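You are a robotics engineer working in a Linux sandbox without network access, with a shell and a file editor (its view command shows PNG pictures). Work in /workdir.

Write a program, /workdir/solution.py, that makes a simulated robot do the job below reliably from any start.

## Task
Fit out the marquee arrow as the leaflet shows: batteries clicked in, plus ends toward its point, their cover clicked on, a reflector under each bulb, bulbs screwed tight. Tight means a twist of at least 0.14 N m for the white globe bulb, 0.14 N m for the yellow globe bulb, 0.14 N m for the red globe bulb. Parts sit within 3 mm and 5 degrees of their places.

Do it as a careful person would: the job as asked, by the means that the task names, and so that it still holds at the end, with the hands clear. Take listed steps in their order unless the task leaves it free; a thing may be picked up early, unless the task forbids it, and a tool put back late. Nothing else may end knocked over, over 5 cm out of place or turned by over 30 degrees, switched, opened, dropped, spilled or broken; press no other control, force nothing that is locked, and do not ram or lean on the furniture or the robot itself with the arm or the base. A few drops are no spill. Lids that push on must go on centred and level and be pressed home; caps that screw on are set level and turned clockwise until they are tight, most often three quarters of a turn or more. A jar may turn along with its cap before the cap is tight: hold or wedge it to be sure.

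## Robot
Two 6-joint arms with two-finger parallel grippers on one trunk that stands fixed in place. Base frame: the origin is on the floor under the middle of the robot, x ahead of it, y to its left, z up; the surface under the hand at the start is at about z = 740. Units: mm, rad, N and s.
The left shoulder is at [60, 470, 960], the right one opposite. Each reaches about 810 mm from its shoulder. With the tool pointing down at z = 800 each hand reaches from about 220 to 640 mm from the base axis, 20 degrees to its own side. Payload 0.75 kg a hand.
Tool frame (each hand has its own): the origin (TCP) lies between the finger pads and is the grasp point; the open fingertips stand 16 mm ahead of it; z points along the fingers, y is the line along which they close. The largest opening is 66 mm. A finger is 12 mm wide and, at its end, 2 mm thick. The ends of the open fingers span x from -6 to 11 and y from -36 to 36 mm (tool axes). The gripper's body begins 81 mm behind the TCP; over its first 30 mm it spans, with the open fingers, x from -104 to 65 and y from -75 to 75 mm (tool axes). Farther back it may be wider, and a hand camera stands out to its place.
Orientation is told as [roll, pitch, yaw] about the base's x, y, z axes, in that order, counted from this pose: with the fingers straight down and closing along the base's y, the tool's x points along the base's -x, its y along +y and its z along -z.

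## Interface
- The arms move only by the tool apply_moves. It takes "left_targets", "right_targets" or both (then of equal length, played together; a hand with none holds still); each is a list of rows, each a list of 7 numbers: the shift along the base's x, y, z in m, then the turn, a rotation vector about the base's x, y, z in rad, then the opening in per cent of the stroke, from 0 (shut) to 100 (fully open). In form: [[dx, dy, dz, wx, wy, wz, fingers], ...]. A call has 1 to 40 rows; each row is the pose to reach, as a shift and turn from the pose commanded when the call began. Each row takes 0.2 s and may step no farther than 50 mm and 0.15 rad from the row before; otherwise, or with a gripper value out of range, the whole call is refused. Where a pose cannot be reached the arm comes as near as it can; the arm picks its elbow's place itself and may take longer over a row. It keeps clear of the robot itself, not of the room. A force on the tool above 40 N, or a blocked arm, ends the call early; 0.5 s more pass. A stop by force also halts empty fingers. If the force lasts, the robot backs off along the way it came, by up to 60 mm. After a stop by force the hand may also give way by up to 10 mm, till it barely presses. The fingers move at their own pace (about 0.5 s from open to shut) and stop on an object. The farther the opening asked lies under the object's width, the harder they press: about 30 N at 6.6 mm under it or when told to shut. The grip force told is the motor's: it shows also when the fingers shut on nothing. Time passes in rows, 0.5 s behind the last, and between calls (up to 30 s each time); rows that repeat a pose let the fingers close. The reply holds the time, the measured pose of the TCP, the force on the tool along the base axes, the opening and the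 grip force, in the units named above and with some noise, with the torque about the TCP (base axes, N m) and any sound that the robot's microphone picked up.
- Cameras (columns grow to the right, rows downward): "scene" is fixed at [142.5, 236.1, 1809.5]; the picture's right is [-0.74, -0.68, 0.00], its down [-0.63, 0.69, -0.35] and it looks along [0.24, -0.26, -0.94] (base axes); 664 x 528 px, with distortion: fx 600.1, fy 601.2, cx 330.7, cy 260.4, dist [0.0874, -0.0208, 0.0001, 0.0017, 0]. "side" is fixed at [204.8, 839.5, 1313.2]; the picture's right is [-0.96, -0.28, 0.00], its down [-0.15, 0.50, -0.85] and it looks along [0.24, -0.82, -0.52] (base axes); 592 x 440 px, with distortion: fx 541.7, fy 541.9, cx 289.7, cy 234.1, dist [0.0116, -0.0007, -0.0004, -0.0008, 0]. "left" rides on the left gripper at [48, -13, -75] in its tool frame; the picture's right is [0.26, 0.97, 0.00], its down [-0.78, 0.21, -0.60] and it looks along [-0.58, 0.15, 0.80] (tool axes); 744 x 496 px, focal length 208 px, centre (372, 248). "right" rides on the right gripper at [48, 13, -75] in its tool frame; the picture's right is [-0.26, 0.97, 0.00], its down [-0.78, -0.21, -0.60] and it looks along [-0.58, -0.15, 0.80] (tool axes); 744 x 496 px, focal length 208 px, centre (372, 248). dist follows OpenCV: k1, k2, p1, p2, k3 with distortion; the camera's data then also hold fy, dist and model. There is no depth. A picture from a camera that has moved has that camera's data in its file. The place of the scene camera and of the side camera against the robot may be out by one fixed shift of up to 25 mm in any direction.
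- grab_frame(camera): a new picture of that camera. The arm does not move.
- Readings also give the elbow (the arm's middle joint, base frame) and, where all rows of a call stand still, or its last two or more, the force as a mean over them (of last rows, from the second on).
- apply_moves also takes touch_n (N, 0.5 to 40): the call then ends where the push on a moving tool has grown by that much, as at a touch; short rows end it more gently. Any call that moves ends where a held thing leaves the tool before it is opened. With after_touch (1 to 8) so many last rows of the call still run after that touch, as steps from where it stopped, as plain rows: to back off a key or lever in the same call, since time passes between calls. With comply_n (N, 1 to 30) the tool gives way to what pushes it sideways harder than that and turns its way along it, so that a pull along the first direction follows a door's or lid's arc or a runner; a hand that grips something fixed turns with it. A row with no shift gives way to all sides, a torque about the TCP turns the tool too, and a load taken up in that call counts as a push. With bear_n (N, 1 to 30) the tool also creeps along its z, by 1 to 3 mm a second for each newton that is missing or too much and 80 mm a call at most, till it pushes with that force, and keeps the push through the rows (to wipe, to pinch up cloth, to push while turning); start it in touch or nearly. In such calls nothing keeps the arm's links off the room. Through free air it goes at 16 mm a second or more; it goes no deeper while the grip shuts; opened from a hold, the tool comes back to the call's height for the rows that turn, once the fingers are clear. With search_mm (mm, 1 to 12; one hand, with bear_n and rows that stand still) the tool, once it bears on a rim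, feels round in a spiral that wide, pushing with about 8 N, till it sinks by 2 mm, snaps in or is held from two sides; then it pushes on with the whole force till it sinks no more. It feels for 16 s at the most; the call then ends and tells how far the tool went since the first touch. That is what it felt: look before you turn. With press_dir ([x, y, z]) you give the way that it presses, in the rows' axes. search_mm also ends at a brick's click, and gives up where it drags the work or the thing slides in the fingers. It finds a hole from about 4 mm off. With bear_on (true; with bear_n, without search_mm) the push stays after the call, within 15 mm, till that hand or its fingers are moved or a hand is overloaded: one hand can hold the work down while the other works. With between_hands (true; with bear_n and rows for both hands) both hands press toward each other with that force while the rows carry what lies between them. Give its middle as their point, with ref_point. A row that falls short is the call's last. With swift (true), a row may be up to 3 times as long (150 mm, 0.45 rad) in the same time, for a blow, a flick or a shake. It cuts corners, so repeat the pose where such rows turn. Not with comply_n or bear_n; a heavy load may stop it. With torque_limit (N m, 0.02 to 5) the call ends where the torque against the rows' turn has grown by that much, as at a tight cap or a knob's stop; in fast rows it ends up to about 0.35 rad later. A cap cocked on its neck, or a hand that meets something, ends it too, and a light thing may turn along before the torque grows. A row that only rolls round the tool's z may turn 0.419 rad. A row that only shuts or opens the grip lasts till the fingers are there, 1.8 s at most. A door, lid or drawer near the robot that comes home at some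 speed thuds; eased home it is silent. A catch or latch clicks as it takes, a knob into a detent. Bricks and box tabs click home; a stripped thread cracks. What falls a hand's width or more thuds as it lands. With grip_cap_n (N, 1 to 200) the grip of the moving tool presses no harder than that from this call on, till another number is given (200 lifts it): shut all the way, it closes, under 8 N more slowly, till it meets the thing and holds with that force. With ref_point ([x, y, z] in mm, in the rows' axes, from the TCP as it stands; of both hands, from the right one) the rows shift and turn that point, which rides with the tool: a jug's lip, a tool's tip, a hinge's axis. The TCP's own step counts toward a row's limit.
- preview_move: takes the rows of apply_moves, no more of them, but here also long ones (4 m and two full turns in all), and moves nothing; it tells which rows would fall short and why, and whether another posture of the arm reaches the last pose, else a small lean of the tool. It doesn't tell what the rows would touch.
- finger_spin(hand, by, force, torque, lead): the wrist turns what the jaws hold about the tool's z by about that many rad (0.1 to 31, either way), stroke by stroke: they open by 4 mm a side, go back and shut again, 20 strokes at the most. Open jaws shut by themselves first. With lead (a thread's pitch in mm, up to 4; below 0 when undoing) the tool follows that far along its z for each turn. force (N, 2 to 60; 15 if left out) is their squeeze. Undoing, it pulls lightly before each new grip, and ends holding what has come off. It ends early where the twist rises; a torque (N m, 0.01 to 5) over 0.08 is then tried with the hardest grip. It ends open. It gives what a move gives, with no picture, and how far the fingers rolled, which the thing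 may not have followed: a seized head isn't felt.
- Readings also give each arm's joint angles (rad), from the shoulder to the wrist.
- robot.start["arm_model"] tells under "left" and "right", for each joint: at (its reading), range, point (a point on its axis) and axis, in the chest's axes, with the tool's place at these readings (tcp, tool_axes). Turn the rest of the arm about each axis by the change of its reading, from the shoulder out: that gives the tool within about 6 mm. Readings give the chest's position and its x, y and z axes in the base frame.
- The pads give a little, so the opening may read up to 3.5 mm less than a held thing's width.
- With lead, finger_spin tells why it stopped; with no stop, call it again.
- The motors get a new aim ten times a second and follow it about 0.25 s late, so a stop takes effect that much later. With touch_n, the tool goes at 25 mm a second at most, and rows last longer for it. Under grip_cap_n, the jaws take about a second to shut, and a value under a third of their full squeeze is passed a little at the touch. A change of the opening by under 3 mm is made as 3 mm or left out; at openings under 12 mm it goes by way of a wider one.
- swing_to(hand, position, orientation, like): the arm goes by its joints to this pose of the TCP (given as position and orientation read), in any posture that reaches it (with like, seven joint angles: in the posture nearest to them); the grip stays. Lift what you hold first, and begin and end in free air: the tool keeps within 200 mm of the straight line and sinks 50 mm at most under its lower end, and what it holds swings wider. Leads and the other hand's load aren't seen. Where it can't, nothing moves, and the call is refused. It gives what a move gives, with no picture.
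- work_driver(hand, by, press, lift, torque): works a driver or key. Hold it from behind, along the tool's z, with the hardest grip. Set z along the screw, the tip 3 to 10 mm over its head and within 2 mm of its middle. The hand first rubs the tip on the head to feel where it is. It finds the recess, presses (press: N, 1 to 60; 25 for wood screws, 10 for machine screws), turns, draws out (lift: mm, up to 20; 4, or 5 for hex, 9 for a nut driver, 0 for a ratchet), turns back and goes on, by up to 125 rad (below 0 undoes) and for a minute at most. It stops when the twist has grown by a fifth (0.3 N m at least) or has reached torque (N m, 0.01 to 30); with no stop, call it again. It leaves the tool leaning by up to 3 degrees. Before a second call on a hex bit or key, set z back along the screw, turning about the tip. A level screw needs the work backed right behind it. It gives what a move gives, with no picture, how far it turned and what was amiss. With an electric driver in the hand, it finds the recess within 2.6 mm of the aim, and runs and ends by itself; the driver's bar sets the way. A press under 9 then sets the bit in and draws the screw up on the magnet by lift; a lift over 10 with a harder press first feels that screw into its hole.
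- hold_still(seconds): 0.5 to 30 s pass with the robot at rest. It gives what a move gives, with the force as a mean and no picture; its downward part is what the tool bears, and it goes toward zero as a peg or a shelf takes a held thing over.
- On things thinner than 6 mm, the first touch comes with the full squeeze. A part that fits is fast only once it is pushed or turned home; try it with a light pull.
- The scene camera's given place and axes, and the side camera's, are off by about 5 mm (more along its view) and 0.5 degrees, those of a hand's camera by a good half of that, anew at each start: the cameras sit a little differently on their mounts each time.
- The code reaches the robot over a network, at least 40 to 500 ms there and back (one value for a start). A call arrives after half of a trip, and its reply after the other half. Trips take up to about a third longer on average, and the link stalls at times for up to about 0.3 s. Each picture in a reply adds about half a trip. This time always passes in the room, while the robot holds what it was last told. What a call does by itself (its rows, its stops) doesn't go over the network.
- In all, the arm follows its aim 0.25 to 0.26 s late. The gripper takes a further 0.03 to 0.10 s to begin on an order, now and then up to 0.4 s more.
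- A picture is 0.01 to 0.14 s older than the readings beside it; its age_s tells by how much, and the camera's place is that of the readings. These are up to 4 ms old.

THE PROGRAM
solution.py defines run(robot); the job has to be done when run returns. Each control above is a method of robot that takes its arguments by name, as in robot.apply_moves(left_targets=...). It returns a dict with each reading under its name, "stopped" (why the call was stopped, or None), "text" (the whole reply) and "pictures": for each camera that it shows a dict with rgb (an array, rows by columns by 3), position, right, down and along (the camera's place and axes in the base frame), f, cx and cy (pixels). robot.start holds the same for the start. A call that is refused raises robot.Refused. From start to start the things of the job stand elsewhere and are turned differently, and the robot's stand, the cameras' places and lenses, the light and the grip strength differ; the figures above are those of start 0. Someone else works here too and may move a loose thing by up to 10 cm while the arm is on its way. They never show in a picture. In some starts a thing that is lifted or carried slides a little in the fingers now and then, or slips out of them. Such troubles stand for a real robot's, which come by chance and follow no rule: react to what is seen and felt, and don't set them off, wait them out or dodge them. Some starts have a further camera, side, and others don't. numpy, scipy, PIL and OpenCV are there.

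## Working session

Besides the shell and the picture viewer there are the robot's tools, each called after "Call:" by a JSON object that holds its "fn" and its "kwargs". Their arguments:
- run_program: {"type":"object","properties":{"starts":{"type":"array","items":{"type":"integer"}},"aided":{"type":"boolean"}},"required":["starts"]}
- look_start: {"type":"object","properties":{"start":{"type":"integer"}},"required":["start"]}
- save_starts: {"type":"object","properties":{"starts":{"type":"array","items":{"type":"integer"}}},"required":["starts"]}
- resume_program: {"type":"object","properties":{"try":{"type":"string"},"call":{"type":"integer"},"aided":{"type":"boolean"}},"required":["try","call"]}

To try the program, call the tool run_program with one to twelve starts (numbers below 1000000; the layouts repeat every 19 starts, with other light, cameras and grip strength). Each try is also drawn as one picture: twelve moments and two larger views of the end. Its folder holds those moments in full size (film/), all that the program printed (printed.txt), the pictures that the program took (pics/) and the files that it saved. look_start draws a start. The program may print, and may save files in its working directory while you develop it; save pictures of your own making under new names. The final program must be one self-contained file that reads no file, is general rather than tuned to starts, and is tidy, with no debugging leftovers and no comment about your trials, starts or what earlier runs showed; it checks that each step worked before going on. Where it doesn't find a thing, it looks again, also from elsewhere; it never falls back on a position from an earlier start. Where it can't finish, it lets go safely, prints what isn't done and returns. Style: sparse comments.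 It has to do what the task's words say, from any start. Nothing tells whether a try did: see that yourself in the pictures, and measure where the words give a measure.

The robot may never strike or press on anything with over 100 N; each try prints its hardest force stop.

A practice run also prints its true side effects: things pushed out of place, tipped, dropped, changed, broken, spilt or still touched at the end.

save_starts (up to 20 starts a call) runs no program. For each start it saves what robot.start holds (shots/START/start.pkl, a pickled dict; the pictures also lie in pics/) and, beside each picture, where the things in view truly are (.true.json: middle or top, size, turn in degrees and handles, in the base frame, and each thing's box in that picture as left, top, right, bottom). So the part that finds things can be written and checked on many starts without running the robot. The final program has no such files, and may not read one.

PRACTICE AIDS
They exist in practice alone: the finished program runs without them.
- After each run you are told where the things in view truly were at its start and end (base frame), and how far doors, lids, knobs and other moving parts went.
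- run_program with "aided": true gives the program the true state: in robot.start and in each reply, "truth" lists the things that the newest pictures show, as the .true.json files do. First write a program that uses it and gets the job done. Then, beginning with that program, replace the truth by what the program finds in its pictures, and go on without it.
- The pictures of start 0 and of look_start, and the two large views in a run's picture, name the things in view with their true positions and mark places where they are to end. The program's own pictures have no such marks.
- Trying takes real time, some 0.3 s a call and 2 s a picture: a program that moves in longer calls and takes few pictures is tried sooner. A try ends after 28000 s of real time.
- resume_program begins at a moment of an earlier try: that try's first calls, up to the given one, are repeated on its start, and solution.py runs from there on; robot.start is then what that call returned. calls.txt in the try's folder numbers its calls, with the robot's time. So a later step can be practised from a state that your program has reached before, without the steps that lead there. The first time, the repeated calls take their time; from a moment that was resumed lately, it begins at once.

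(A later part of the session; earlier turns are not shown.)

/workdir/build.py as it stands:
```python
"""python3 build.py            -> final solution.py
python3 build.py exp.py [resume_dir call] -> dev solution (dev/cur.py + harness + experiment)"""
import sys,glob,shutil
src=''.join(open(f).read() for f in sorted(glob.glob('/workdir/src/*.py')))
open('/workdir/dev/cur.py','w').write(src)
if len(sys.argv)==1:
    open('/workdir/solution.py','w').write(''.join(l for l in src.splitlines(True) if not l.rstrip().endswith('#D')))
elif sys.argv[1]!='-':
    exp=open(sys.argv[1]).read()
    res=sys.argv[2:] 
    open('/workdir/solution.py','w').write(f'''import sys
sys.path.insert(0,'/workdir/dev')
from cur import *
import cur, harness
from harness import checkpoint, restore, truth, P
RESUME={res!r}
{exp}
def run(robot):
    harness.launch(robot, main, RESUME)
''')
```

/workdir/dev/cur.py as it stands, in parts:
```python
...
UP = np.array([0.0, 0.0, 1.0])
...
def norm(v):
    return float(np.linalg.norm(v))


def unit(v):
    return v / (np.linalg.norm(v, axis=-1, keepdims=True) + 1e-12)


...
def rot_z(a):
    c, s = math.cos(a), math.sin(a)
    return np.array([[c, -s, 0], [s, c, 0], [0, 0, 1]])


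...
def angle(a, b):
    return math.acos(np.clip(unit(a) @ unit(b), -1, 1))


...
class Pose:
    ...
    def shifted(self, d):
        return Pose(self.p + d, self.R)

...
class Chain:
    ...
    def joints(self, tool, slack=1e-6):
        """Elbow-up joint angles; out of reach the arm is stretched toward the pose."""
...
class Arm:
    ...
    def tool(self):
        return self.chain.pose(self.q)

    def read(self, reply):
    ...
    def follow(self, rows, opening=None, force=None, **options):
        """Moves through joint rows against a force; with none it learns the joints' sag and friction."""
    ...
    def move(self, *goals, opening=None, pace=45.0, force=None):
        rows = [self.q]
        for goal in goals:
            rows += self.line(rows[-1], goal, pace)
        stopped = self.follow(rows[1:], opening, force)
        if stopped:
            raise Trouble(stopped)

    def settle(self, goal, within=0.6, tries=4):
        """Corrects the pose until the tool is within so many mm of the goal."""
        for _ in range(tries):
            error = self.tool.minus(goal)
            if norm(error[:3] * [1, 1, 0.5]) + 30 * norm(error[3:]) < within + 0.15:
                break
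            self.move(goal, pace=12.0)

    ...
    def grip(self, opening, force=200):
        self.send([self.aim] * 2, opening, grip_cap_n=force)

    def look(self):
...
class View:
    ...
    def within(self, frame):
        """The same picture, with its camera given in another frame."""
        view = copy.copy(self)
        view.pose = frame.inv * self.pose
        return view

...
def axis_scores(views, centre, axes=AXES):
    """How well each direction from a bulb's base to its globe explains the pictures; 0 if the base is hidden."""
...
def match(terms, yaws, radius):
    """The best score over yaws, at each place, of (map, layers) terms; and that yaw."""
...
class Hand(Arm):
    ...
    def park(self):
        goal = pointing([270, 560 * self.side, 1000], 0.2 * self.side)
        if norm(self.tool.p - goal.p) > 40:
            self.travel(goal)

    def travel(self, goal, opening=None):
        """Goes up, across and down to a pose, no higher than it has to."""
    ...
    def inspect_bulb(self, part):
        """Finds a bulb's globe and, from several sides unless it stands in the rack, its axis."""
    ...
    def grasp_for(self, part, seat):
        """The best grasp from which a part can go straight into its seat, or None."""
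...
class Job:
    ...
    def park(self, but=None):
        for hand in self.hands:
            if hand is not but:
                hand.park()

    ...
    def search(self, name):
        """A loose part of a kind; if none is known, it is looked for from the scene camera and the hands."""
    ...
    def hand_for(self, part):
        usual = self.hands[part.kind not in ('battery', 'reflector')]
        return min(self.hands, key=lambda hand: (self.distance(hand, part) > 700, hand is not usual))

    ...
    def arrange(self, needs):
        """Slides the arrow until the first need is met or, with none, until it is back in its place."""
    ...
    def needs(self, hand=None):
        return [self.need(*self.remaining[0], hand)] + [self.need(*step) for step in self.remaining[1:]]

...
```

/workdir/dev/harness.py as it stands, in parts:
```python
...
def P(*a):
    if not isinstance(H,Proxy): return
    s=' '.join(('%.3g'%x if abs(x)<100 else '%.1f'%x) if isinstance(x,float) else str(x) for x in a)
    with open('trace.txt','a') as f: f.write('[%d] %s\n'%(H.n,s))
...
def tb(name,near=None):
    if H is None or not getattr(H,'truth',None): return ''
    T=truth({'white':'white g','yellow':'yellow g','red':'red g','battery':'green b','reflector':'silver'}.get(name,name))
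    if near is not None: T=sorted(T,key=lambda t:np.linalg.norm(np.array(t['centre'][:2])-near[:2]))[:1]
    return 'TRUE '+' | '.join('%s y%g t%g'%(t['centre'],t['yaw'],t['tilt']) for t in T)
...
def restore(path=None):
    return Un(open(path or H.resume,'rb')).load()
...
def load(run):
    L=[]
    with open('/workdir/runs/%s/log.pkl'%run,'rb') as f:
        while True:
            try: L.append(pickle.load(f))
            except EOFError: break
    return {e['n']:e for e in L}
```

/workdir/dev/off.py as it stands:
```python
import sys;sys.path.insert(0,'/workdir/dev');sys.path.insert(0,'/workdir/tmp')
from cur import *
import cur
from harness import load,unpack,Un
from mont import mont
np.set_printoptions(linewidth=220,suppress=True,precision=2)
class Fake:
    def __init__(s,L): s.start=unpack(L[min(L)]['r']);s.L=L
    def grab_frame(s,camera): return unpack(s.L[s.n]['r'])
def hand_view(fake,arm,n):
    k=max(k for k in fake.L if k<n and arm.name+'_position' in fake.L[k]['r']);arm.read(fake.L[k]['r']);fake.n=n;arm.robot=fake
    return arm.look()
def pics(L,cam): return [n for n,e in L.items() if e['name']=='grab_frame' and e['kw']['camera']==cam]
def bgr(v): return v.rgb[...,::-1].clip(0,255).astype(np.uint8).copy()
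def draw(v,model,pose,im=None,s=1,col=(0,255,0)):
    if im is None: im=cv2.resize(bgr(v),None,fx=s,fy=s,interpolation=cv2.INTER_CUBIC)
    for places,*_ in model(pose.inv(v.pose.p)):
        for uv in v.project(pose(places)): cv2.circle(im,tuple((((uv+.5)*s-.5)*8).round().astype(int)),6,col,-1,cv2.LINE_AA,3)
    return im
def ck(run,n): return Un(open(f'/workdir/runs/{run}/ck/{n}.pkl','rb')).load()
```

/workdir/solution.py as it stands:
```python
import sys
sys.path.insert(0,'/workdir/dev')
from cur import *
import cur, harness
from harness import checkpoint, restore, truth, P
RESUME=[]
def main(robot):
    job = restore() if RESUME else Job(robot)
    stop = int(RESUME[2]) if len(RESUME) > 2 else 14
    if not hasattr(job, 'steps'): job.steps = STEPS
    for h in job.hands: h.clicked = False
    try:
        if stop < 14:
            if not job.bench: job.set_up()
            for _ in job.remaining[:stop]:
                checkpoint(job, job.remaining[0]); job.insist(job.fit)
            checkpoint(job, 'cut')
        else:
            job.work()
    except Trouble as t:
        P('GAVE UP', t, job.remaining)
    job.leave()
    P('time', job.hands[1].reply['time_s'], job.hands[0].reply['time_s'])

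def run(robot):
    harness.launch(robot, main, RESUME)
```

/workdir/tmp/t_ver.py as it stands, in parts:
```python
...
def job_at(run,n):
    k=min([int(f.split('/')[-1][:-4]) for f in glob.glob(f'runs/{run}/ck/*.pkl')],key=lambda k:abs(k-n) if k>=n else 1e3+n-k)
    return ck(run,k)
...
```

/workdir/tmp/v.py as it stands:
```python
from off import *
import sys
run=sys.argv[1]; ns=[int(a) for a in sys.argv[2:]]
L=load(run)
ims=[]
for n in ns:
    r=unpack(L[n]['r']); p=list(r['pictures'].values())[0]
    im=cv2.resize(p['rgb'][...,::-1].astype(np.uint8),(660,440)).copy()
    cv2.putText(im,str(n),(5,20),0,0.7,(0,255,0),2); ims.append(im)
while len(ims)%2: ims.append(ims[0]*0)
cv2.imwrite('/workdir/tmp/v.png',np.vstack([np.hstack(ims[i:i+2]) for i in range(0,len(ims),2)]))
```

```bash
cd /workdir && cat src/e_survey.py | sed -n 1,120p; ./py tmp/v.py 026_start25 586 599 577 603; for s in 21 33 34 3; do grep -A14 "checkpoint home" runs/026_start$s/trace.txt | grep -E "route|slid|raise" | sed 's/  */ /g' | cut -c1-170; done
```

```text
# -------------------------------------------------------------- the survey

PIXEL = 2.0
GRID = np.stack(np.meshgrid(np.arange(60, 900, PIXEL), np.arange(-760, 760, PIXEL), indexing='ij'), -1)


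def lifted(xy, z):
    xy = np.asarray(xy, float)
    return np.concatenate([xy, np.full(xy.shape[:-1] + (1,), z)], -1)


def from_above(view, z):
    """The picture laid on a level plane, and where it is valid."""
    uv = view.project(lifted(GRID, z))
    ahead = (lifted(GRID, z) - view.pose.p) @ view.pose.R[:, 2] > 1
    return sample(view.rgb, uv), (sample(view.hidden, uv) == 0) & ahead


def stencil(layers, yaw, radius):
    """A filter that takes a weighted mean over each of some regions: (weight, test of x and y)."""
    steps = np.arange(-int(radius / PIXEL), int(radius / PIXEL) + 1) * PIXEL
    x, y = np.meshgrid(steps, steps, indexing='ij')
    x, y = x * math.cos(yaw) + y * math.sin(yaw), y * math.cos(yaw) - x * math.sin(yaw)
    return np.float32(sum(weight * test(x, y) / test(x, y).sum() for weight, test in layers))


def match(terms, yaws, radius):
    """The best score over yaws, at each place, of (map, layers) terms; and that yaw."""
    best, turn = np.full(GRID.shape[:2], -9, np.float32), np.zeros(GRID.shape[:2])
    for yaw in yaws:
        score = sum(cv2.filter2D(np.float32(image), -1, stencil(layers, yaw, radius), borderType=cv2.BORDER_CONSTANT)
                    for image, layers in terms)
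        turn[score > best] = yaw
        best = np.maximum(best, score)
    return best, turn


def peaks(score, turn, z, least, apart, most):
    score, found = score.copy(), []
    while len(found) < most and score.max() > least:
        k = np.unravel_index(np.argmax(score), score.shape)
        found.append((float(score[k]), flat(*GRID[k], turn[k], z)))
        score[np.linalg.norm(GRID - GRID[k], axis=-1) < apart] = -9
    return found


def depth_inside(polygon, xy):
    """Distance from a polygon's edge, below zero outside."""
    xy = np.asarray(xy, float)[..., :2]
    nearest, inside = np.full(xy.shape[:-1], np.inf), np.zeros(xy.shape[:-1], bool)
    for a, b in zip(polygon[:, :2], np.roll(polygon[:, :2], -1, 0)):
        d, e = xy - a, b - a
        t = np.clip(d @ e / (e @ e), 0, 1)
        nearest = np.minimum(nearest, np.hypot(d[..., 0] - t * e[0], d[..., 1] - t * e[1]))
        crosses = (a[1] > xy[..., 1]) != (b[1] > xy[..., 1])
        inside ^= crosses & ((d[..., 0] * e[1] - d[..., 1] * e[0]) * e[1] < 0)
    return np.where(inside, nearest, -nearest)


def find_arrow(view, fitted=(), spread=(8, 8, 15, 0.01, 0.01, 0.05)):
    """The arrow's pose as this view has it, or None."""
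    image, valid = from_above(view, ARROW_FOOT + 12)
    red = np.clip(strength(image, 'red') / (image.mean(-1) + 20) * 4 - 0.3, 0, 1) * valid
    red = cv2.GaussianBlur(red, (0, 0), 1.5)
    steps = np.arange(-210, 211, 1.0)
    depth = np.float32(depth_inside(OUTLINE, np.stack(np.meshgrid(steps, steps, indexing='ij'), -1)))

    def band(low, high):
        return lambda x, y: np.abs(sample(depth, np.stack([y, x], -1) + 210) - (low + high) / 2) < (high - low) / 2

    layers = [(1, band(-2, 5)), (-1, band(14, 30))]
    found = peaks(*match([(red, layers)], np.radians(np.arange(0, 360, 3)), 205), ARROW_FOOT, 0.08, 60, 2)
    fits = [Fit([view], arrow_model(fitted), pose, spread, (6, 4, 3, 2)) for _, pose in found]
    return max((fit for fit in fits if fit.score > 0.35), key=lambda fit: fit.count, default=None)


# Colours against the table's grey: ranges of log(red / green), log(blue / green), log(brightness).
COLOURS = {'red': ((0.7, 9), (-0.8, 0.4), (-1.5, 0.6)),
           'yellow': ((0.02, 0.38), (-9, -0.7), (-1.0, 0.7)),
           'white': ((-0.09, 0.06), (-0.06, 0.14), (0.2, 9)),
           'silver': ((-0.1, 0.03), (0.015, 0.16), (-0.15, 9)),
           'paper': ((-0.09, 0.09), (-0.08, 0.14), (0.3, 9)),
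           'cloth': ((0.36, 0.9), (-9, -0.45), (-1.6, 0.4)),
           'green': ((-9, -0.2), (-0.7, 0), (-1.5, 0.5)),
           'dark': ((-0.25, 0.12), (-0.12, 0.3), (-9, -0.65)),
           'wood': ((0.035, 0.35), (-0.5, -0.09), (-1.0, 0.6)),
           'rack': ((0.13, 0.35), (-0.5, -0.12), (-1.0, -0.15))}
TRAYS = {'left': (160, 115), 'right': (140, 115)}
TRAY_FLOOR, TRAY_RIM, RACK_TOP = TABLE + 4, TABLE + 13, TABLE + 19


def share(rgb, grey, colour):
    """How well each pixel has a colour, from 0 to 1."""
    rgb = (rgb + 2) / (grey + 2)
    values = np.log(rgb[..., 0] / rgb[..., 1]), np.log(rgb[..., 2] / rgb[..., 1]), np.log(rgb.mean(-1))
    result = 1.0
    for value, (low, high), soft in zip(values, COLOURS[colour], (0.04, 0.05, 0.16)):
        result = result * np.clip(np.minimum(value - low, high - value) / soft + 0.5, 0, 1)
    return result


def box(half_x, half_y, x0=0.0):
    return lambda x, y: (np.abs(x - x0) <= half_x) & (np.abs(y) <= half_y)


def frame(half_x, half_y, low, high, x0=0.0):
    return lambda x, y: box(half_x + high, half_y + high, x0)(x, y) & ~box(half_x + low, half_y + low, x0)(x, y)


def ring(low, high):
    return lambda x, y: (np.hypot(x, y) >= low) & (np.hypot(x, y) <= high)


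def rectangle(half_x, half_y, x0=0.0):
    return np.array([[x0 + sx * half_x, sy * half_y, 0] for sx, sy in ((-1, -1), (1, -1), (1, 1), (-1, 1))], float)


def tray_model(half):
[701] route [[366.35, -53.06, 2.8], [446.35, 6.94, 3.19]] right (array([16.55, 91.75, 25. ]), 2.0000888986069337e-06) 14 14
[707] slid -1.5 [-6.67 9.5 -1.85 0.01 -0. 0.02] [-12.2 -7.7 1.9] [-0.01 0.12 -0.02] 2.9
[1070] route [[373.32, -39.61, 2.85], [443.32, -19.61, 3.24]] right (array([16.55, 91.75, 25. ]), 2.0000888986069337e-06) 11 11
[1076] slid -1.5 [-9.92 9.05 -0.58 0.01 -0.01 0.02] [-12.9 -7.8 5.5] [ 0.17 0.25 -0.13] 2.9
[803] route [[422.07, -72.11, 2.77], [502.07, 7.89, 3.03]] right (array([16.55, 91.75, 25. ]), 2.0000888986069337e-06) 14 14
[809] slid -1.5 [-1.62 3.57 -0.33 0.02 -0.01 0.01] [-16. -14. 6.9] [0.08 0.03 0.02] 2.9
[676] route [[364.4, -55.39, -1.02], [424.4, -35.39, -1.15], [454.4, -15.39, -1.55]] right (array([-33.22, -45.55, 25. ]), 2.0000888986069337e-06) 14 17
[683] raise 6 2.77 [ 2.4 5.1 -15.3]
[684] slid 6 [-1.11 0.41 2.2 -0.01 -0. -0.01] [ -9.6 -12.8 -5.9] [0.09 0.3 0.06] 2.9
[690] route [[443.76, -22.4, -1.42], [453.76, -12.4, -1.55]] left (array([-188.65, -2.38, 25. ]), 2.0000888986069337e-06) 3 3
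[696] slid -1.5 [-5.45 -6.47 -0.03 -0. -0. 0. ] [-9.3 1. 5.1] [ 0.1 -0.19 0.38] 2.9
```

View /workdir/tmp/v.png

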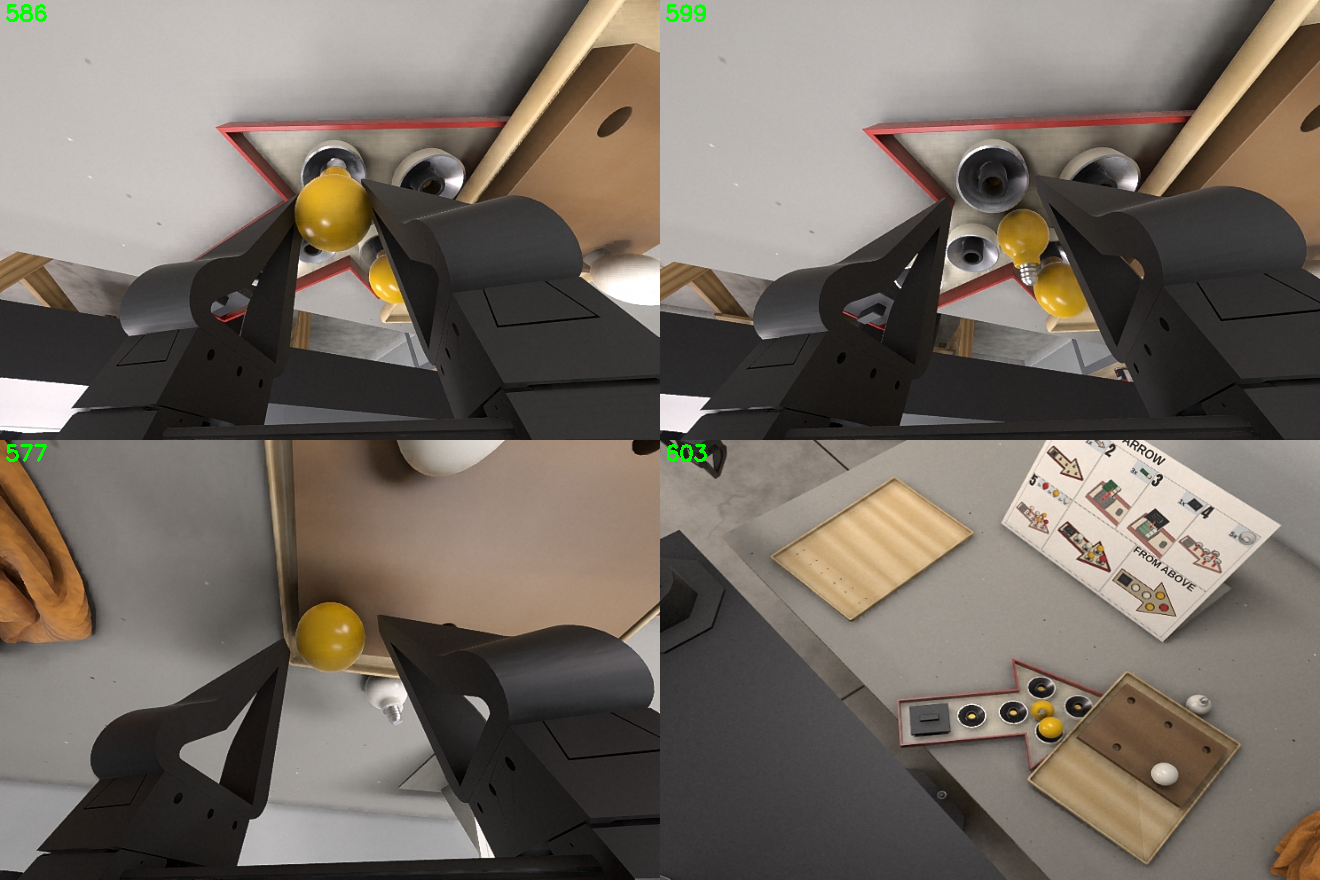

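```bash
cd /workdir && sed -n 120,185p src/e_survey.py; cat dev/harness.py; cat sub.py
```

```text
def tray_model(half):
    def edges(eye):
        corners, parts = rectangle(*half), []
        for a, b in zip(corners, np.roll(corners, -1, 0)):
            out = np.cross(unit(b - a), UP)
            z = UP * (0 if (eye - a) @ out > 0 else TRAY_RIM - TABLE)
            parts.append(segment(a + z, b + z, out, 30, 'wood'))
        return merged(parts)
    return edges


class Survey:
    """Finds things in a picture from above, by colour and shape."""

    def __init__(self, view, bare):
        """bare: points of the table on which nothing lies."""
        bare = bare[view.sees(bare)] if view.sees(bare).any() else bare
        self.view, self.grey, self.planes = view, np.median(sample(view.rgb, view.project(bare)), 0), {}

    def colour(self, name, z):
        if z not in self.planes:
            self.planes[z] = from_above(self.view, z)
        image, valid = self.planes[z]
        return share(image, self.grey, name) * valid

    def tray(self, name):
        half = TRAYS[name]
        terms = [(self.colour('wood', TRAY_FLOOR + 2), [(1, frame(*half, -30, -2)), (-1, frame(*half, 4, 24))]),
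                 (self.colour('rack', RACK_TOP), [(0.7 if name == 'right' else -0.7, box(66, 96, 45))])]
        found = peaks(*match(terms, np.radians(np.arange(0, 360, 4)), 230), TABLE, 0.35, 100, 1)
        return found and Fit([self.view], tray_model(half), found[0][1], [5, 5, 0.1, 1e-3, 1e-3, 0.04], (5, 3, 2)).pose

    def clutter(self):
        """Where the leaflet's board or a cloth stands or hides the table."""
        image = np.uint8(self.colour('paper', TABLE) + self.colour('cloth', TABLE) > 0.5)
        outlines, _ = cv2.findContours(cv2.morphologyEx(image, cv2.MORPH_OPEN, np.ones((3, 3), np.uint8)),
                                       cv2.RETR_EXTERNAL, cv2.CHAIN_APPROX_SIMPLE)
        image[:] = 0
        for outline in outlines:
            if cv2.contourArea(outline) * PIXEL ** 2 > 70 ** 2:
                cv2.fillConvexPoly(image, cv2.convexHull(outline), 1)
        return image

    def things(self, kind):
        """Scores and rough poses of loose parts of a kind, the likeliest first."""
        yaws, z = [0.0], TABLE + 12
        white = self.colour('white', z)
        if kind == 'battery':
            yaws = np.radians(np.arange(0, 360, 10))
            green = self.colour('green', z)
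            terms = [(green, [(0.8, box(14, 4, -8)), (-1, frame(17, 7, 3, 9, -8))]),
                     (white, [(0.3, box(5, 4, 16)), (-0.6, frame(25, 7, 4, 14))])]
        elif kind == 'cover':
            yaws = np.radians(np.arange(0, 180, 6))
            terms = [(self.colour('dark', z), [(1, box(30, 26)), (-1.2, frame(32, 28, 5, 14))]),
                     (white, [(-0.6, frame(32, 28, 5, 14))])]
        elif kind == 'reflector':
            silver = np.maximum(white, self.colour('silver', z))
            terms = [(silver, [(1, ring(13, 22)), (-0.4, ring(0, 6)), (-0.8, ring(29, 36))])]
        else:
            found = []
            for z in (TABLE + 21, TABLE + 43):
                terms = [(self.colour(kind, z), [(0.6, ring(0, 7)), (0.4, ring(8, 16)), (-1, ring(24, 32))])]
                found += peaks(*match(terms, yaws, 34), z, 0.4, 30, 5)
            return sorted(found, key=lambda f: -f[0])
        return peaks(*match(terms, yaws, 64), z, 0.35, 25, 8)
import pickle,cv2,numpy as np,time,traceback,io,os,glob,sys,shutil
np.set_printoptions(linewidth=200,suppress=True,precision=2)
H=None
def P(*a):
    if not isinstance(H,Proxy): return
    s=' '.join(('%.3g'%x if abs(x)<100 else '%.1f'%x) if isinstance(x,float) else str(x) for x in a)
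    with open('trace.txt','a') as f: f.write('[%d] %s\n'%(H.n,s))
def pack(r):
    r=dict(r)
    if r.get('pictures'):
        r['pictures']={c:dict(p,rgb=cv2.imencode('.png',np.ascontiguousarray(p['rgb']),[cv2.IMWRITE_PNG_COMPRESSION,1])[1].tobytes()) for c,p in r['pictures'].items()}
    return r
def unpack(r):
    r=dict(r)
    if r.get('pictures'):
        r['pictures']={c:dict(p,rgb=cv2.imdecode(np.frombuffer(p['rgb'],np.uint8),1)) for c,p in r['pictures'].items()}
    return r
class Proxy:
    def __init__(s,robot,n=0):
        s.real=robot;s.start=robot.start;s.Refused=robot.Refused;s.n=n;s.truth=robot.start.get('truth')
        s.f=open('log.pkl','wb');s.put(dict(n=n,name='start',kw={},r=pack(robot.start)))
    def put(s,e): pickle.dump(e,s.f);s.f.flush()
    def __getattr__(s,name):
        if name.startswith('__'): raise AttributeError(name)
        def call(**kw):
            r=getattr(s.real,name)(**kw);s.n+=1
            if r.get('truth') is not None: s.truth=r['truth']
            s.put(dict(n=s.n,name=name,kw=kw,r=pack(r)))
            if r.get('stopped'): P('stopped:',r['stopped'])
            for line in r.get('text','').split('\n'):
                if line and not line.startswith(('left','right','chest','time_s','stops so far')) and name!='grab_frame' and not (r.get('stopped') and r['stopped'] in line): P('  >',line[:260])
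            return r
        return call
def truth(name=''):
    T=H.truth['things'] if isinstance(H.truth,dict) else H.truth
    return [t for t in T if name in t['name']]
def tb(name,near=None):
    if H is None or not getattr(H,'truth',None): return ''
    T=truth({'white':'white g','yellow':'yellow g','red':'red g','battery':'green b','reflector':'silver'}.get(name,name))
    if near is not None: T=sorted(T,key=lambda t:np.linalg.norm(np.array(t['centre'][:2])-near[:2]))[:1]
    return 'TRUE '+' | '.join('%s y%g t%g'%(t['centre'],t['yaw'],t['tilt']) for t in T)
class Pk(pickle.Pickler):
    def persistent_id(s,o): return 'robot' if isinstance(o,Proxy) else None
class Un(pickle.Unpickler):
    def persistent_load(s,i): return H
def checkpoint(obj,label=''):
    if not isinstance(H,Proxy): return
    os.makedirs('ck',exist_ok=True)
    with open('ck/%d.pkl'%H.n,'wb') as f: Pk(f).dump(obj)
    P('checkpoint',label)
def restore(path=None):
    return Un(open(path or H.resume,'rb')).load()
def launch(robot,main,resume):
    global H
    H=Proxy(robot,int(resume[1]) if resume else 0)
    H.__dict__['resume']='/workdir/runs/%s/ck/%s.pkl'%tuple(resume[:2]) if resume else None
    shutil.copy('/workdir/dev/cur.py','cur.py.txt')
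    t=time.time()
    try: main(H)
    except Exception:
        P(traceback.format_exc());print(traceback.format_exc()[-1500:])
    P('end; real %.0f s cpu %.0f s'%(time.time()-t,time.process_time()))
def load(run):
    L=[]
    with open('/workdir/runs/%s/log.pkl'%run,'rb') as f:
        while True:
            try: L.append(pickle.load(f))
            except EOFError: break
    return {e['n']:e for e in L}
def sub(f,a,b,n=1):
    s=open(f).read(); assert s.count(a)>=1,(f,a); open(f,'w').write(s.replace(a,b) if n==0 else s.replace(a,b,n))
A,B,C,D,E,F,G,H=['src/'+x for x in('a_core.py','b_see.py','c_cal.py','d_parts.py','e_survey.py','f_bench.py','g_hand.py','h_job.py')]
```

```bash
cd /workdir && cat tmp/t_held.py; cat tmp/t_ver.py | head -30
```

```text
from t_ver import *
import re,sys
for run in sys.argv[1:]:
    L=load(run);F=Fake(L);tr=open(f'runs/{run}/trace.txt').read().split('\n');kind=None;out=[]
    J=job_at(run,99999);h=J.hands[1];prev=None
    for l in tr:
        m=re.search(r"checkpoint \('(\w+)'",l)
        if m: kind=m.group(1)
        m=re.match(r'\[(\d+)\] grasp .*axis in hand \[([^\]]*)\]',l)
        if m: prev=Pose([0,0,5],turn_onto(UP,unit(np.array(m.group(2).split(),float))+1e-6))
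        m=re.match(r'\[(\d+)\] held \[([^\]]*)\] \[([^\]]*)\]',l)
        if m and kind in BULBS:
            n=int(m.group(1))
            if L[n]['kw']['camera']!='right': continue
            v=hand_view(F,h,n);T=L[n]['r']['truth'];T=T['things'] if isinstance(T,dict) else T
            T=[t for t in T if 'globe' in t['name']]
            t=min(T,key=lambda t:norm(np.array(t['centre'])-h.tool.p))
            h.held=Part(kind,prev)
            try: h.see_held(v)
            except Trouble as e: print(e)
            old=unit(np.array(m.group(3).split(),float));new=h.held.pose.R[:,2]
            tilt=lambda a:math.degrees(angle(h.tool.R@a,UP))
            out.append('%d:%.0f/%.0f/%.0f%s'%(n,t['tilt'],tilt(old),tilt(new),'*%.0f'%math.degrees(angle(new,prev.R[:,2])) if angle(new,prev.R[:,2])>0.1 else ''))
            prev=h.held.pose
    print(run,' '.join(out))
from t_list import *
import glob
def job_at(run,n):
    k=min([int(f.split('/')[-1][:-4]) for f in glob.glob(f'runs/{run}/ck/*.pkl')],key=lambda k:abs(k-n) if k>=n else 1e3+n-k)
    return ck(run,k)
def cases():
    for i in range(19):
        B,v,_=tbench(i);J=Job(FR(i));J.bench=B
        yield 's%d'%i,J,v,truth(i)
    for s in (19,21,25,26,28,29,33,34):
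        run='025_start%d'%s;L=load(run);ns=pics(L,'scene')
        for n in ns[1:14:4]:
            J=job_at(run,n);v=View(unpack(L[n]['r'])['pictures']['scene']);v.pose=J.scene_pose
            T=L[n]['r']['truth'];T=T['things'] if isinstance(T,dict) else T
            a=[t for t in T if 'red marquee' in t['name']][0];J.bench.arrow=flat(*a['centre'][:2],np.radians(a['yaw']),ARROW_FOOT)
            yield '%d:%d'%(s,n),J,v,T
if __name__=='__main__':
    out=[]
    for tag,J,v,T in cases():
        S=J.survey(v,J.bench.arrow);J.refuted=[]
        for name in NM:
            for p in J.sighted(S,name):
                d=lambda t:norm((np.array(t['centre'])-p.pose.p)[:2])
                t=min([t for t in T if any(n in t['name'] for n in NM.values())],key=d)
                what=[k for k in NM if NM[k] in t['name']][0] if d(t)<22 else 'none'
                inarrow=depth_inside(J.bench.arrow(lifted(OUTLINE,0)),p.pose.p)>0
                out.append((tag,name,what,inarrow,p,v))
    import pickle
    keep={}
    rows=[]
```

```bash
cd /workdir && cat > tmp/t_held2.py <<'E'
from t_ver import *
import re,sys
for run in sys.argv[1:]:
    L=load(run);F=Fake(L);tr=open(f'runs/{run}/trace.txt').read().split('\n');kind=None;out=[]
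    J=job_at(run,99999);h=J.hands[1];prev=None
    for l in tr:
        m=re.match(r'\[(\d+)\] globe ',l)
        if m: kind='white'
        if 'inspect ' in l: kind=None
        m=re.match(r'\[(\d+)\] held \[([^\]]*)\] \[([^\]]*)\]',l)
        if m and kind in BULBS:
            n=int(m.group(1))
            if L[n]['kw']['camera']!='right': continue
            v=hand_view(F,h,n);T=L[n]['r']['truth'];T=T['things'] if isinstance(T,dict) else T
            T=[t for t in T if 'globe' in t['name']]
            t=min(T,key=lambda t:norm(np.array(t['centre'])-h.tool.p))
            c=np.array(m.group(2).split(),float);old=unit(np.array(m.group(3).split(),float))
            views=[v.within(h.tool)]
            s0=axis_scores(views,c,old[None])[0];S=axis_scores(views,c)+4*(AXES@old-1);k=np.argmax(S)
            tilt=lambda a:math.degrees(angle(h.tool.R@a,UP))
            out.append('%d:%.0f/%.0f(%.0f)/%.0f(%.0f)'%(n,t['tilt'],tilt(old),s0,tilt(AXES[k]),S[k]))
    print(run,' '.join(out))
E
./py tmp/t_held2.py 026_start25 026_start21 026_start29 026_start33 026_start34 026_start3 025_start21 025_start19 025_start26 025_start28 025_start34
```

```text
026_start25 353:3/0(0)/56(6) 356:5/1(0)/21(5) 358:11/1(0)/27(5) 428:8/0(0)/13(4) 431:8/0(0)/29(4) 433:8/0(0)/13(4) 449:9/0(0)/13(4) 463:10/0(0)/13(4) 477:11/0(0)/30(3) 581:7/0(0)/25(5) 584:24/1(0)/36(6) 586:23/1(0)/29(6) 622:6/2(0)/106(4) 625:8/0(0)/91(4)
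026_start21 361:0/0(0)/20(2) 364:1/1(0)/21(3) 366:0/0(0)/24(3) 427:1/0(0)/29(3) 430:1/1(0)/29(3) 432:1/1(0)/29(3) 496:0/0(0)/17(3) 499:1/1(0)/17(4) 501:0/1(0)/17(4) 564:0/0(0)/17(4) 567:1/2(0)/16(4) 569:0/0(0)/17(4) 645:2/0(0)/51(3) 648:0/1(0)/18(4) 650:1/1(0)/17(4)
026_start29 413:0/0(0)/8(4) 416:0/0(0)/20(5) 418:0/0(0)/32(6) 478:2/0(0)/16(3) 481:2/1(0)/29(4) 483:2/1(0)/22(3) 567:0/0(0)/33(3) 570:2/2(0)/22(4) 572:1/1(0)/83(5) 635:4/0(0)/23(4) 638:3/1(0)/29(4) 640:3/0(0)/82(4) 780:69/70(5)/79(8) 782:1/1(7)/2(10) 784:0/2(5)/50(10)
026_start33 735:70/70(3)/76(4) 754:69/70(1)/82(5) 756:5/4(5)/9(6) 758:2/2(4)/7(7) 815:0/0(0)/23(2) 818:1/1(0)/28(3) 820:1/1(0)/28(3) 887:0/0(0)/20(3) 890:1/1(0)/21(3) 892:1/0(0)/20(3) 948:1/0(0)/19(3) 951:1/0(0)/15(3) 953:1/0(0)/15(3) 1016:0/0(0)/17(3) 1019:1/1(0)/16(4) 1021:0/0(0)/17(3)
026_start34 412:111/112(6)/122(7) 429:69/69(3)/74(10) 431:1/1(1)/39(4) 433:1/1(3)/34(4) 490:0/0(0)/14(4) 493:0/0(0)/35(4) 495:0/0(0)/14(4) 559:1/0(0)/21(2) 562:1/1(0)/30(3) 564:0/0(0)/32(4) 627:0/0(0)/21(6) 630:2/1(0)/35(3) 632:2/1(0)/91(5) 697:69/72(5)/32(7) 713:69/69(4)/74(9) 715:0/1(3)/5(6) 717:1/1(4)/4(8)
026_start3 334:1/0(0)/13(3) 337:2/1(0)/89(3) 339:1/0(0)/18(4) 404:1/0(0)/17(3) 407:1/0(0)/33(6) 409:1/0(0)/36(4) 464:0/0(0)/30(3) 467:1/0(0)/28(4) 469:0/0(0)/30(3) 536:0/0(0)/21(5) 539:0/1(0)/13(4) 541:0/0(0)/13(4) 604:68/67(5)/67(10) 620:69/70(6)/73(10) 622:1/5(7)/13(8) 624:2/1(7)/11(7)
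025_start21 
025_start19 346:1/0(0)/22(2) 349:1/0(0)/36(4) 351:1/0(0)/14(3) 424:0/0(0)/15(3) 427:0/1(0)/33(5) 429:1/0(0)/22(3) 491:2/0(0)/22(3) 494:3/1(0)/30(4) 496:3/0(0)/46(3) 555:1/0(0)/14(4) 558:1/0(0)/14(4) 560:1/1(0)/26(4) 627:69/83(0)/72(6) 645:69/68(5)/74(8) 648:1/1(2)/10(6) 650:1/1(4)/41(7)
025_start26 350:69/70(-2)/74(5) 352:1/1(3)/5(6) 355:3/4(4)/6(9) 358:2/0(4)/4(9) 360:2/1(3)/4(7) 418:1/0(0)/17(3) 421:1/0(0)/17(4) 423:1/0(0)/16(3) 483:0/0(0)/22(3) 486:1/0(0)/31(3) 488:1/0(0)/39(3) 547:0/0(0)/20(4) 550:1/0(0)/31(4) 552:0/0(0)/16(4) 613:69/70(-0)/80(3) 615:1/1(4)/6(6) 617:0/1(1)/11(6) 620:1/1(4)/10(6) 625:0/0(3)/5(7) 627:0/1(1)/15(5)
025_start28 357:4/0(0)/35(1) 360:5/1(0)/23(4) 362:4/0(0)/78(3) 441:1/0(0)/20(3) 444:3/1(0)/29(4) 446:2/0(0)/18(3) 518:1/1(0)/16(3) 521:1/0(0)/30(5) 523:0/1(0)/17(4) 583:0/0(0)/27(3) 586:0/0(0)/15(4) 588:0/0(0)/27(3) 670:69/70(1)/85(7) 687:69/69(5)/72(6) 689:1/1(2)/56(5) 692:1/1(1)/45(8) 694:1/1(1)/54(8)
025_start34 
```

```bash
cd /workdir && cat > dev/e_wedge.py <<'E'
def main(robot):
    job = restore(); bench = job.bench
    part = job.search('red'); hand = job.hand_for(part)
    job.arrange(job.needs(hand)); job.park(but=hand)
    hand.inspect_bulb(part)
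    seat = bench.arrow * bench.seat('red', 4)
    tool = hand.grasp_for(part, seat)
    hand.travel(tool.shifted(40 * UP), 54); hand.move(tool.shifted(8 * UP)); hand.move(tool, pace=12.0); hand.settle(tool, 1.3, 6)
    hand.grip(0, 15); hand.look()
    P('gripped', hand.width, hand.q[5], tb('tray'), tb('red'))
    way = -np.sign(hand.q[5])
    for n in range(4):
        hand.move(Pose(hand.tool.p + 4 * UP, rot_z(-way * 0.6) @ hand.tool.R))
        hand.look()
        P('twist', hand.tool.p, hand.q[5], hand.force, hand.torque, hand.width, tb('tray'), tb('red'), tb('yellow'))
    hand.move(hand.tool.shifted(15 * UP)); hand.look()
    P('up', hand.tool.p, hand.q[5], hand.force, hand.torque, hand.width, tb('tray'), tb('red'), tb('yellow'))
E
python3 build.py dev/e_wedge.py 026_start25 321
```

```text
(no output)
```

Call:
{"fn": "resume_program", "kwargs": {"try": "026_start25", "call": 321, "aided": true}}

```text
start 25: the program ran to its end; ended at 478 s after 38 calls; force stops 0; side effects: al bulb4 is still touched; picture: runs/027_start25/film.png
truly, at the start (base frame, mm): red marquee arrow middle [514.0, 31.0, 752.0], turned -92.0 degrees; silver reflector middle [410.0, 490.0, 752.0], turned 96.0 degrees; silver reflector middle [417.0, 412.0, 752.0], turned 96.0 degrees; silver reflector middle [425.0, 335.0, 752.0], turned 96.0 degrees; silver reflector middle [508.0, 463.0, 752.0], turned 96.0 degrees; silver reflector middle [516.0, 380.0, 752.0], turned 96.0 degrees; green battery middle [326.0, 474.0, 751.0], turned -84.0 degrees; green battery middle [333.0, 404.0, 751.0], turned 96.0 degrees; green battery middle [340.0, 334.0, 751.0], turned -84.0 degrees; battery cover middle [366.0, -306.0, 754.0], turned -92.0 degrees; white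 globe bulb middle [451.0, -349.0, 775.0], turned 88.0 degrees; white globe bulb middle [622.0, -233.0, 766.0], turned -10.0 degrees; yellow globe bulb middle [539.0, -386.0, 775.0], turned 88.0 degrees; yellow globe bulb middle [454.0, -269.0, 775.0], turned 88.0 degrees; red globe bulb middle [487.0, -204.0, 776.0], turned 74.0 degrees; reflector tray middle [442.0, 415.0, 746.0], turned -84.0 degrees
truly, at the end (base frame, mm): red marquee arrow middle [382.0, -60.0, 752.0], turned -33.0 degrees; silver reflector middle [454.0, -53.0, 753.0], turned -138.0 degrees; silver reflector middle [325.0, -23.0, 753.0], turned 33.0 degrees; silver reflector middle [384.0, -61.0, 753.0], turned 77.0 degrees; silver reflector middle [476.0, -121.0, 753.0], turned -59.0 degrees; silver reflector middle [405.0, -128.0, 753.0], turned 2.0 degrees; green battery middle [267.0, 15.0, 756.0], turned -34.0 degrees; green battery middle [276.0, 30.0, 756.0], turned -34.0 degrees; green battery middle [257.0, 0.0, 756.0], turned -34.0 degrees; battery cover middle [266.0, 15.0, 769.0], turned 147.0 degrees; white globe bulb middle [448.0, -354.0, 781.0], turned 88.0 degrees; white globe bulb middle [622.0, -233.0, 766.0], turned -10.0 degrees; yellow globe bulb middle [537.0, -391.0, 778.0], turned 88.0 degrees; yellow globe bulb middle [451.0, -274.0, 786.0], turned 88.0 degrees; red globe bulb middle [480.0, -208.0, 795.0], turned -64.0 degrees; bulb tray middle [449.0, -312.0, 758.0], turned -92.0 degrees
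```

```bash
cd /workdir && ls runs | tail -2; W=330 ./trc 027_start25 8
```

```text
026_start34
027_start25
[343] axis [0.13 0.22 0.97] 15 4.9
[349] gripped 37.1 -0.115 TRUE [452, -309, 749] y-92 t0 TRUE [486, -204, 776] y74 t1
[351] twist [483.25 -202.81 789.89] 0.48 [6.7 3.7 -6.4] [-0.01 -0.08 0.15] 36.9 TRUE [452, -309, 750] y-92 t0 TRUE [485, -204, 777] y40 t1 TRUE [539, -386, 775] y88 t0 | [454, -269, 775] y88 t0
[353] twist [483.08 -203.42 792.15] 1.08 [4.2 2.2 -6.5] [0. 0.02 0.13] 36.9 TRUE [452, -309, 751] y-92 t1 TRUE [485, -204, 779] y5 t2 TRUE [539, -387, 775] y88 t1 | [453, -269, 776] y88 t1
[355] twist [480.68 -205.21 793.85] 1.68 [6.4 2.8 -5.9] [-0.03 0.08 0.11] 36.9 TRUE [451, -310, 751] y-92 t1 TRUE [483, -206, 780] y-29 t2 TRUE [538, -388, 776] y88 t1 | [452, -270, 777] y88 t1
[357] twist [479.97 -206.03 796.28] 2.27 [6.3 4.8 -6.5] [-0.05 -0.09 0.13] 36.9 TRUE [451, -310, 752] y-93 t1 TRUE [482, -206, 783] y-64 t2 TRUE [537, -388, 776] y88 t1 | [452, -271, 778] y87 t1
[359] up [477.83 -208.12 808.29] 2.29 [0.1 -0.6 -6.6] [0.07 -0.04 0.02] 36.9 TRUE [449, -312, 758] y-92 t4 TRUE [480, -208, 795] y-64 t3 TRUE [537, -391, 778] y88 t4 | [451, -274, 786] y88 t4
[359] end; real 69 s cpu 5 s
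```

```bash
cd /workdir && python3 - <<'E'
s=open('dev/e_wedge.py').read()
a=s.index('    way = -np.sign'); b=s.index('    hand.move(hand.tool.shifted(15')
s=s[:a]+'''    start = hand.tool
    for n in range(7):
        q = hand.chain.joints(start.shifted(min(16, 4 * (n + 1)) * UP)); q[5] = 2.8 * (-1) ** n
        hand.follow(np.linspace(hand.q, q, 21)[1:], force=1.5 * UP)
        hand.look()
        P('twist', hand.tool.p, hand.q[5], hand.force, hand.torque, hand.width, tb('tray'), tb('red'))
'''+s[b:]
open('dev/e_wedge.py','w').write(s)
E
python3 build.py dev/e_wedge.py 026_start25 321
```

```text
(no output)
```

Call:
{"fn": "resume_program", "kwargs": {"try": "026_start25", "call": 321, "aided": true}}

```text
start 25: the program ran to its end; ended at 535 s after 50 calls; force stops 0; side effects: al bulb4 is still touched; picture: runs/028_start25/film.png
truly, at the start (base frame, mm): red marquee arrow middle [514.0, 31.0, 752.0], turned -92.0 degrees; silver reflector middle [410.0, 490.0, 752.0], turned 96.0 degrees; silver reflector middle [417.0, 412.0, 752.0], turned 96.0 degrees; silver reflector middle [425.0, 335.0, 752.0], turned 96.0 degrees; silver reflector middle [508.0, 463.0, 752.0], turned 96.0 degrees; silver reflector middle [516.0, 380.0, 752.0], turned 96.0 degrees; green battery middle [326.0, 474.0, 751.0], turned -84.0 degrees; green battery middle [333.0, 404.0, 751.0], turned 96.0 degrees; green battery middle [340.0, 334.0, 751.0], turned -84.0 degrees; battery cover middle [366.0, -306.0, 754.0], turned -92.0 degrees; white globe bulb middle [451.0, -349.0, 775.0], turned 88.0 degrees; white globe bulb middle [622.0, -233.0, 766.0], turned -10.0 degrees; yellow globe bulb middle [539.0, -386.0, 775.0], turned 88.0 degrees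; yellow globe bulb middle [454.0, -269.0, 775.0], turned 88.0 degrees; red globe bulb middle [487.0, -204.0, 776.0], turned 74.0 degrees; reflector tray middle [442.0, 415.0, 746.0], turned -84.0 degrees
truly, at the end (base frame, mm): red marquee arrow middle [382.0, -60.0, 752.0], turned -34.0 degrees; silver reflector middle [453.0, -54.0, 753.0], turned -139.0 degrees; silver reflector middle [325.0, -22.0, 753.0], turned 32.0 degrees; silver reflector middle [383.0, -61.0, 753.0], turned 76.0 degrees; silver reflector middle [475.0, -123.0, 753.0], turned -60.0 degrees; silver reflector middle [404.0, -128.0, 753.0], turned 2.0 degrees; green battery middle [277.0, 32.0, 756.0], turned -35.0 degrees; battery cover middle [267.0, 17.0, 769.0], turned 146.0 degrees; white globe bulb middle [451.0, -349.0, 775.0], turned 88.0 degrees; white globe bulb middle [622.0, -233.0, 766.0], turned -10.0 degrees; yellow globe bulb middle [539.0, -387.0, 775.0], turned 88.0 degrees; yellow globe bulb middle [454.0, -270.0, 775.0], turned 88.0 degrees; red globe bulb middle [486.0, -208.0, 808.0], turned -93.0 degrees; bulb tray middle [453.0, -310.0, 749.0], turned -92.0 degrees; reflector tray middle [441.0, 415.0, 746.0], turned -84.0 degrees; orange t-shirt middle [597.0, -590.0, 775.0], its own corners (two of the hem, then the upper outer ends) [[516.0, -585.0, 742.0], [592.0, -567.0, 741.0], [613.0, -688.0, 741.0], [536.0, -517.0, 743.0]], the middle of its top edge [689.0, -643.0, 742.0], 17% lying open
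```

```bash
cd /workdir && W=230 ./trc 028_start25 11
```

```text
[343] axis [-0.22 -0.03 0.98] 12.6 5.52
[348] gripped 36.6 -0.117 TRUE [452, -309, 749] y-92 t0 | [441, 415, 746] y-84 t0 TRUE [487, -204, 776] y74 t2
[351] twist [482.75 -202.73 792.66] 2.8 [4.1 1.7 -6.2] [0.03 -0.03 0.12] 36.6 TRUE [453, -309, 751] y-93 t1 | [441, 415, 746] y-84 t0 TRUE [484, -205, 780] y-92 t1
[354] twist [483.6 -204.03 799.83] -2.8 [0. 0.3 -2.7] [0.03 0. -0.1] 36.6 TRUE [453, -310, 749] y-92 t0 | [441, 415, 746] y-84 t0 TRUE [484, -205, 787] y-132 t1
[357] twist [486.39 -204.39 804.99] 2.8 [4.6 2.5 -3.5] [0.03 0.03 0.06] 36.6 TRUE [453, -310, 749] y-92 t0 | [441, 415, 746] y-84 t0 TRUE [488, -206, 793] y-93 t0
[360] twist [483.5 -202.76 805.12] -2.8 [-1.7 -2. 1.] [0.07 0.01 -0.11] 36.6 TRUE [453, -310, 749] y-92 t0 | [441, 415, 746] y-84 t0 TRUE [484, -204, 792] y-132 t1
[363] twist [483.59 -206.62 802.38] 2.81 [2.2 0.6 0.7] [0.02 0.04 0.08] 36.6 TRUE [453, -310, 749] y-92 t0 | [441, 415, 746] y-84 t0 TRUE [485, -209, 790] y-93 t1
[366] twist [482.97 -202.67 804.58] -2.79 [-2.1 -2.1 0.8] [0.03 -0.02 -0.1] 36.6 TRUE [453, -310, 749] y-92 t0 | [441, 415, 746] y-84 t0 TRUE [484, -204, 792] y-132 t1
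[369] twist [484.76 -205.46 807.45] 2.8 [4.1 2.2 -2.4] [-0.05 -0.05 0.09] 36.6 TRUE [453, -310, 749] y-92 t0 | [441, 415, 746] y-84 t0 TRUE [486, -207, 795] y-93 t1
[371] up [483.98 -206.08 820.79] 2.81 [0. -0.3 -4.5] [0.05 -0.04 0.05] 36.6 TRUE [453, -310, 749] y-92 t0 | [441, 415, 746] y-84 t0 TRUE [486, -208, 808] y-93 t1 TRUE [539, -387, 775] y88 t0 | [454, -270, 775] y88 t0
[371] end; real 119 s cpu 6 s
```

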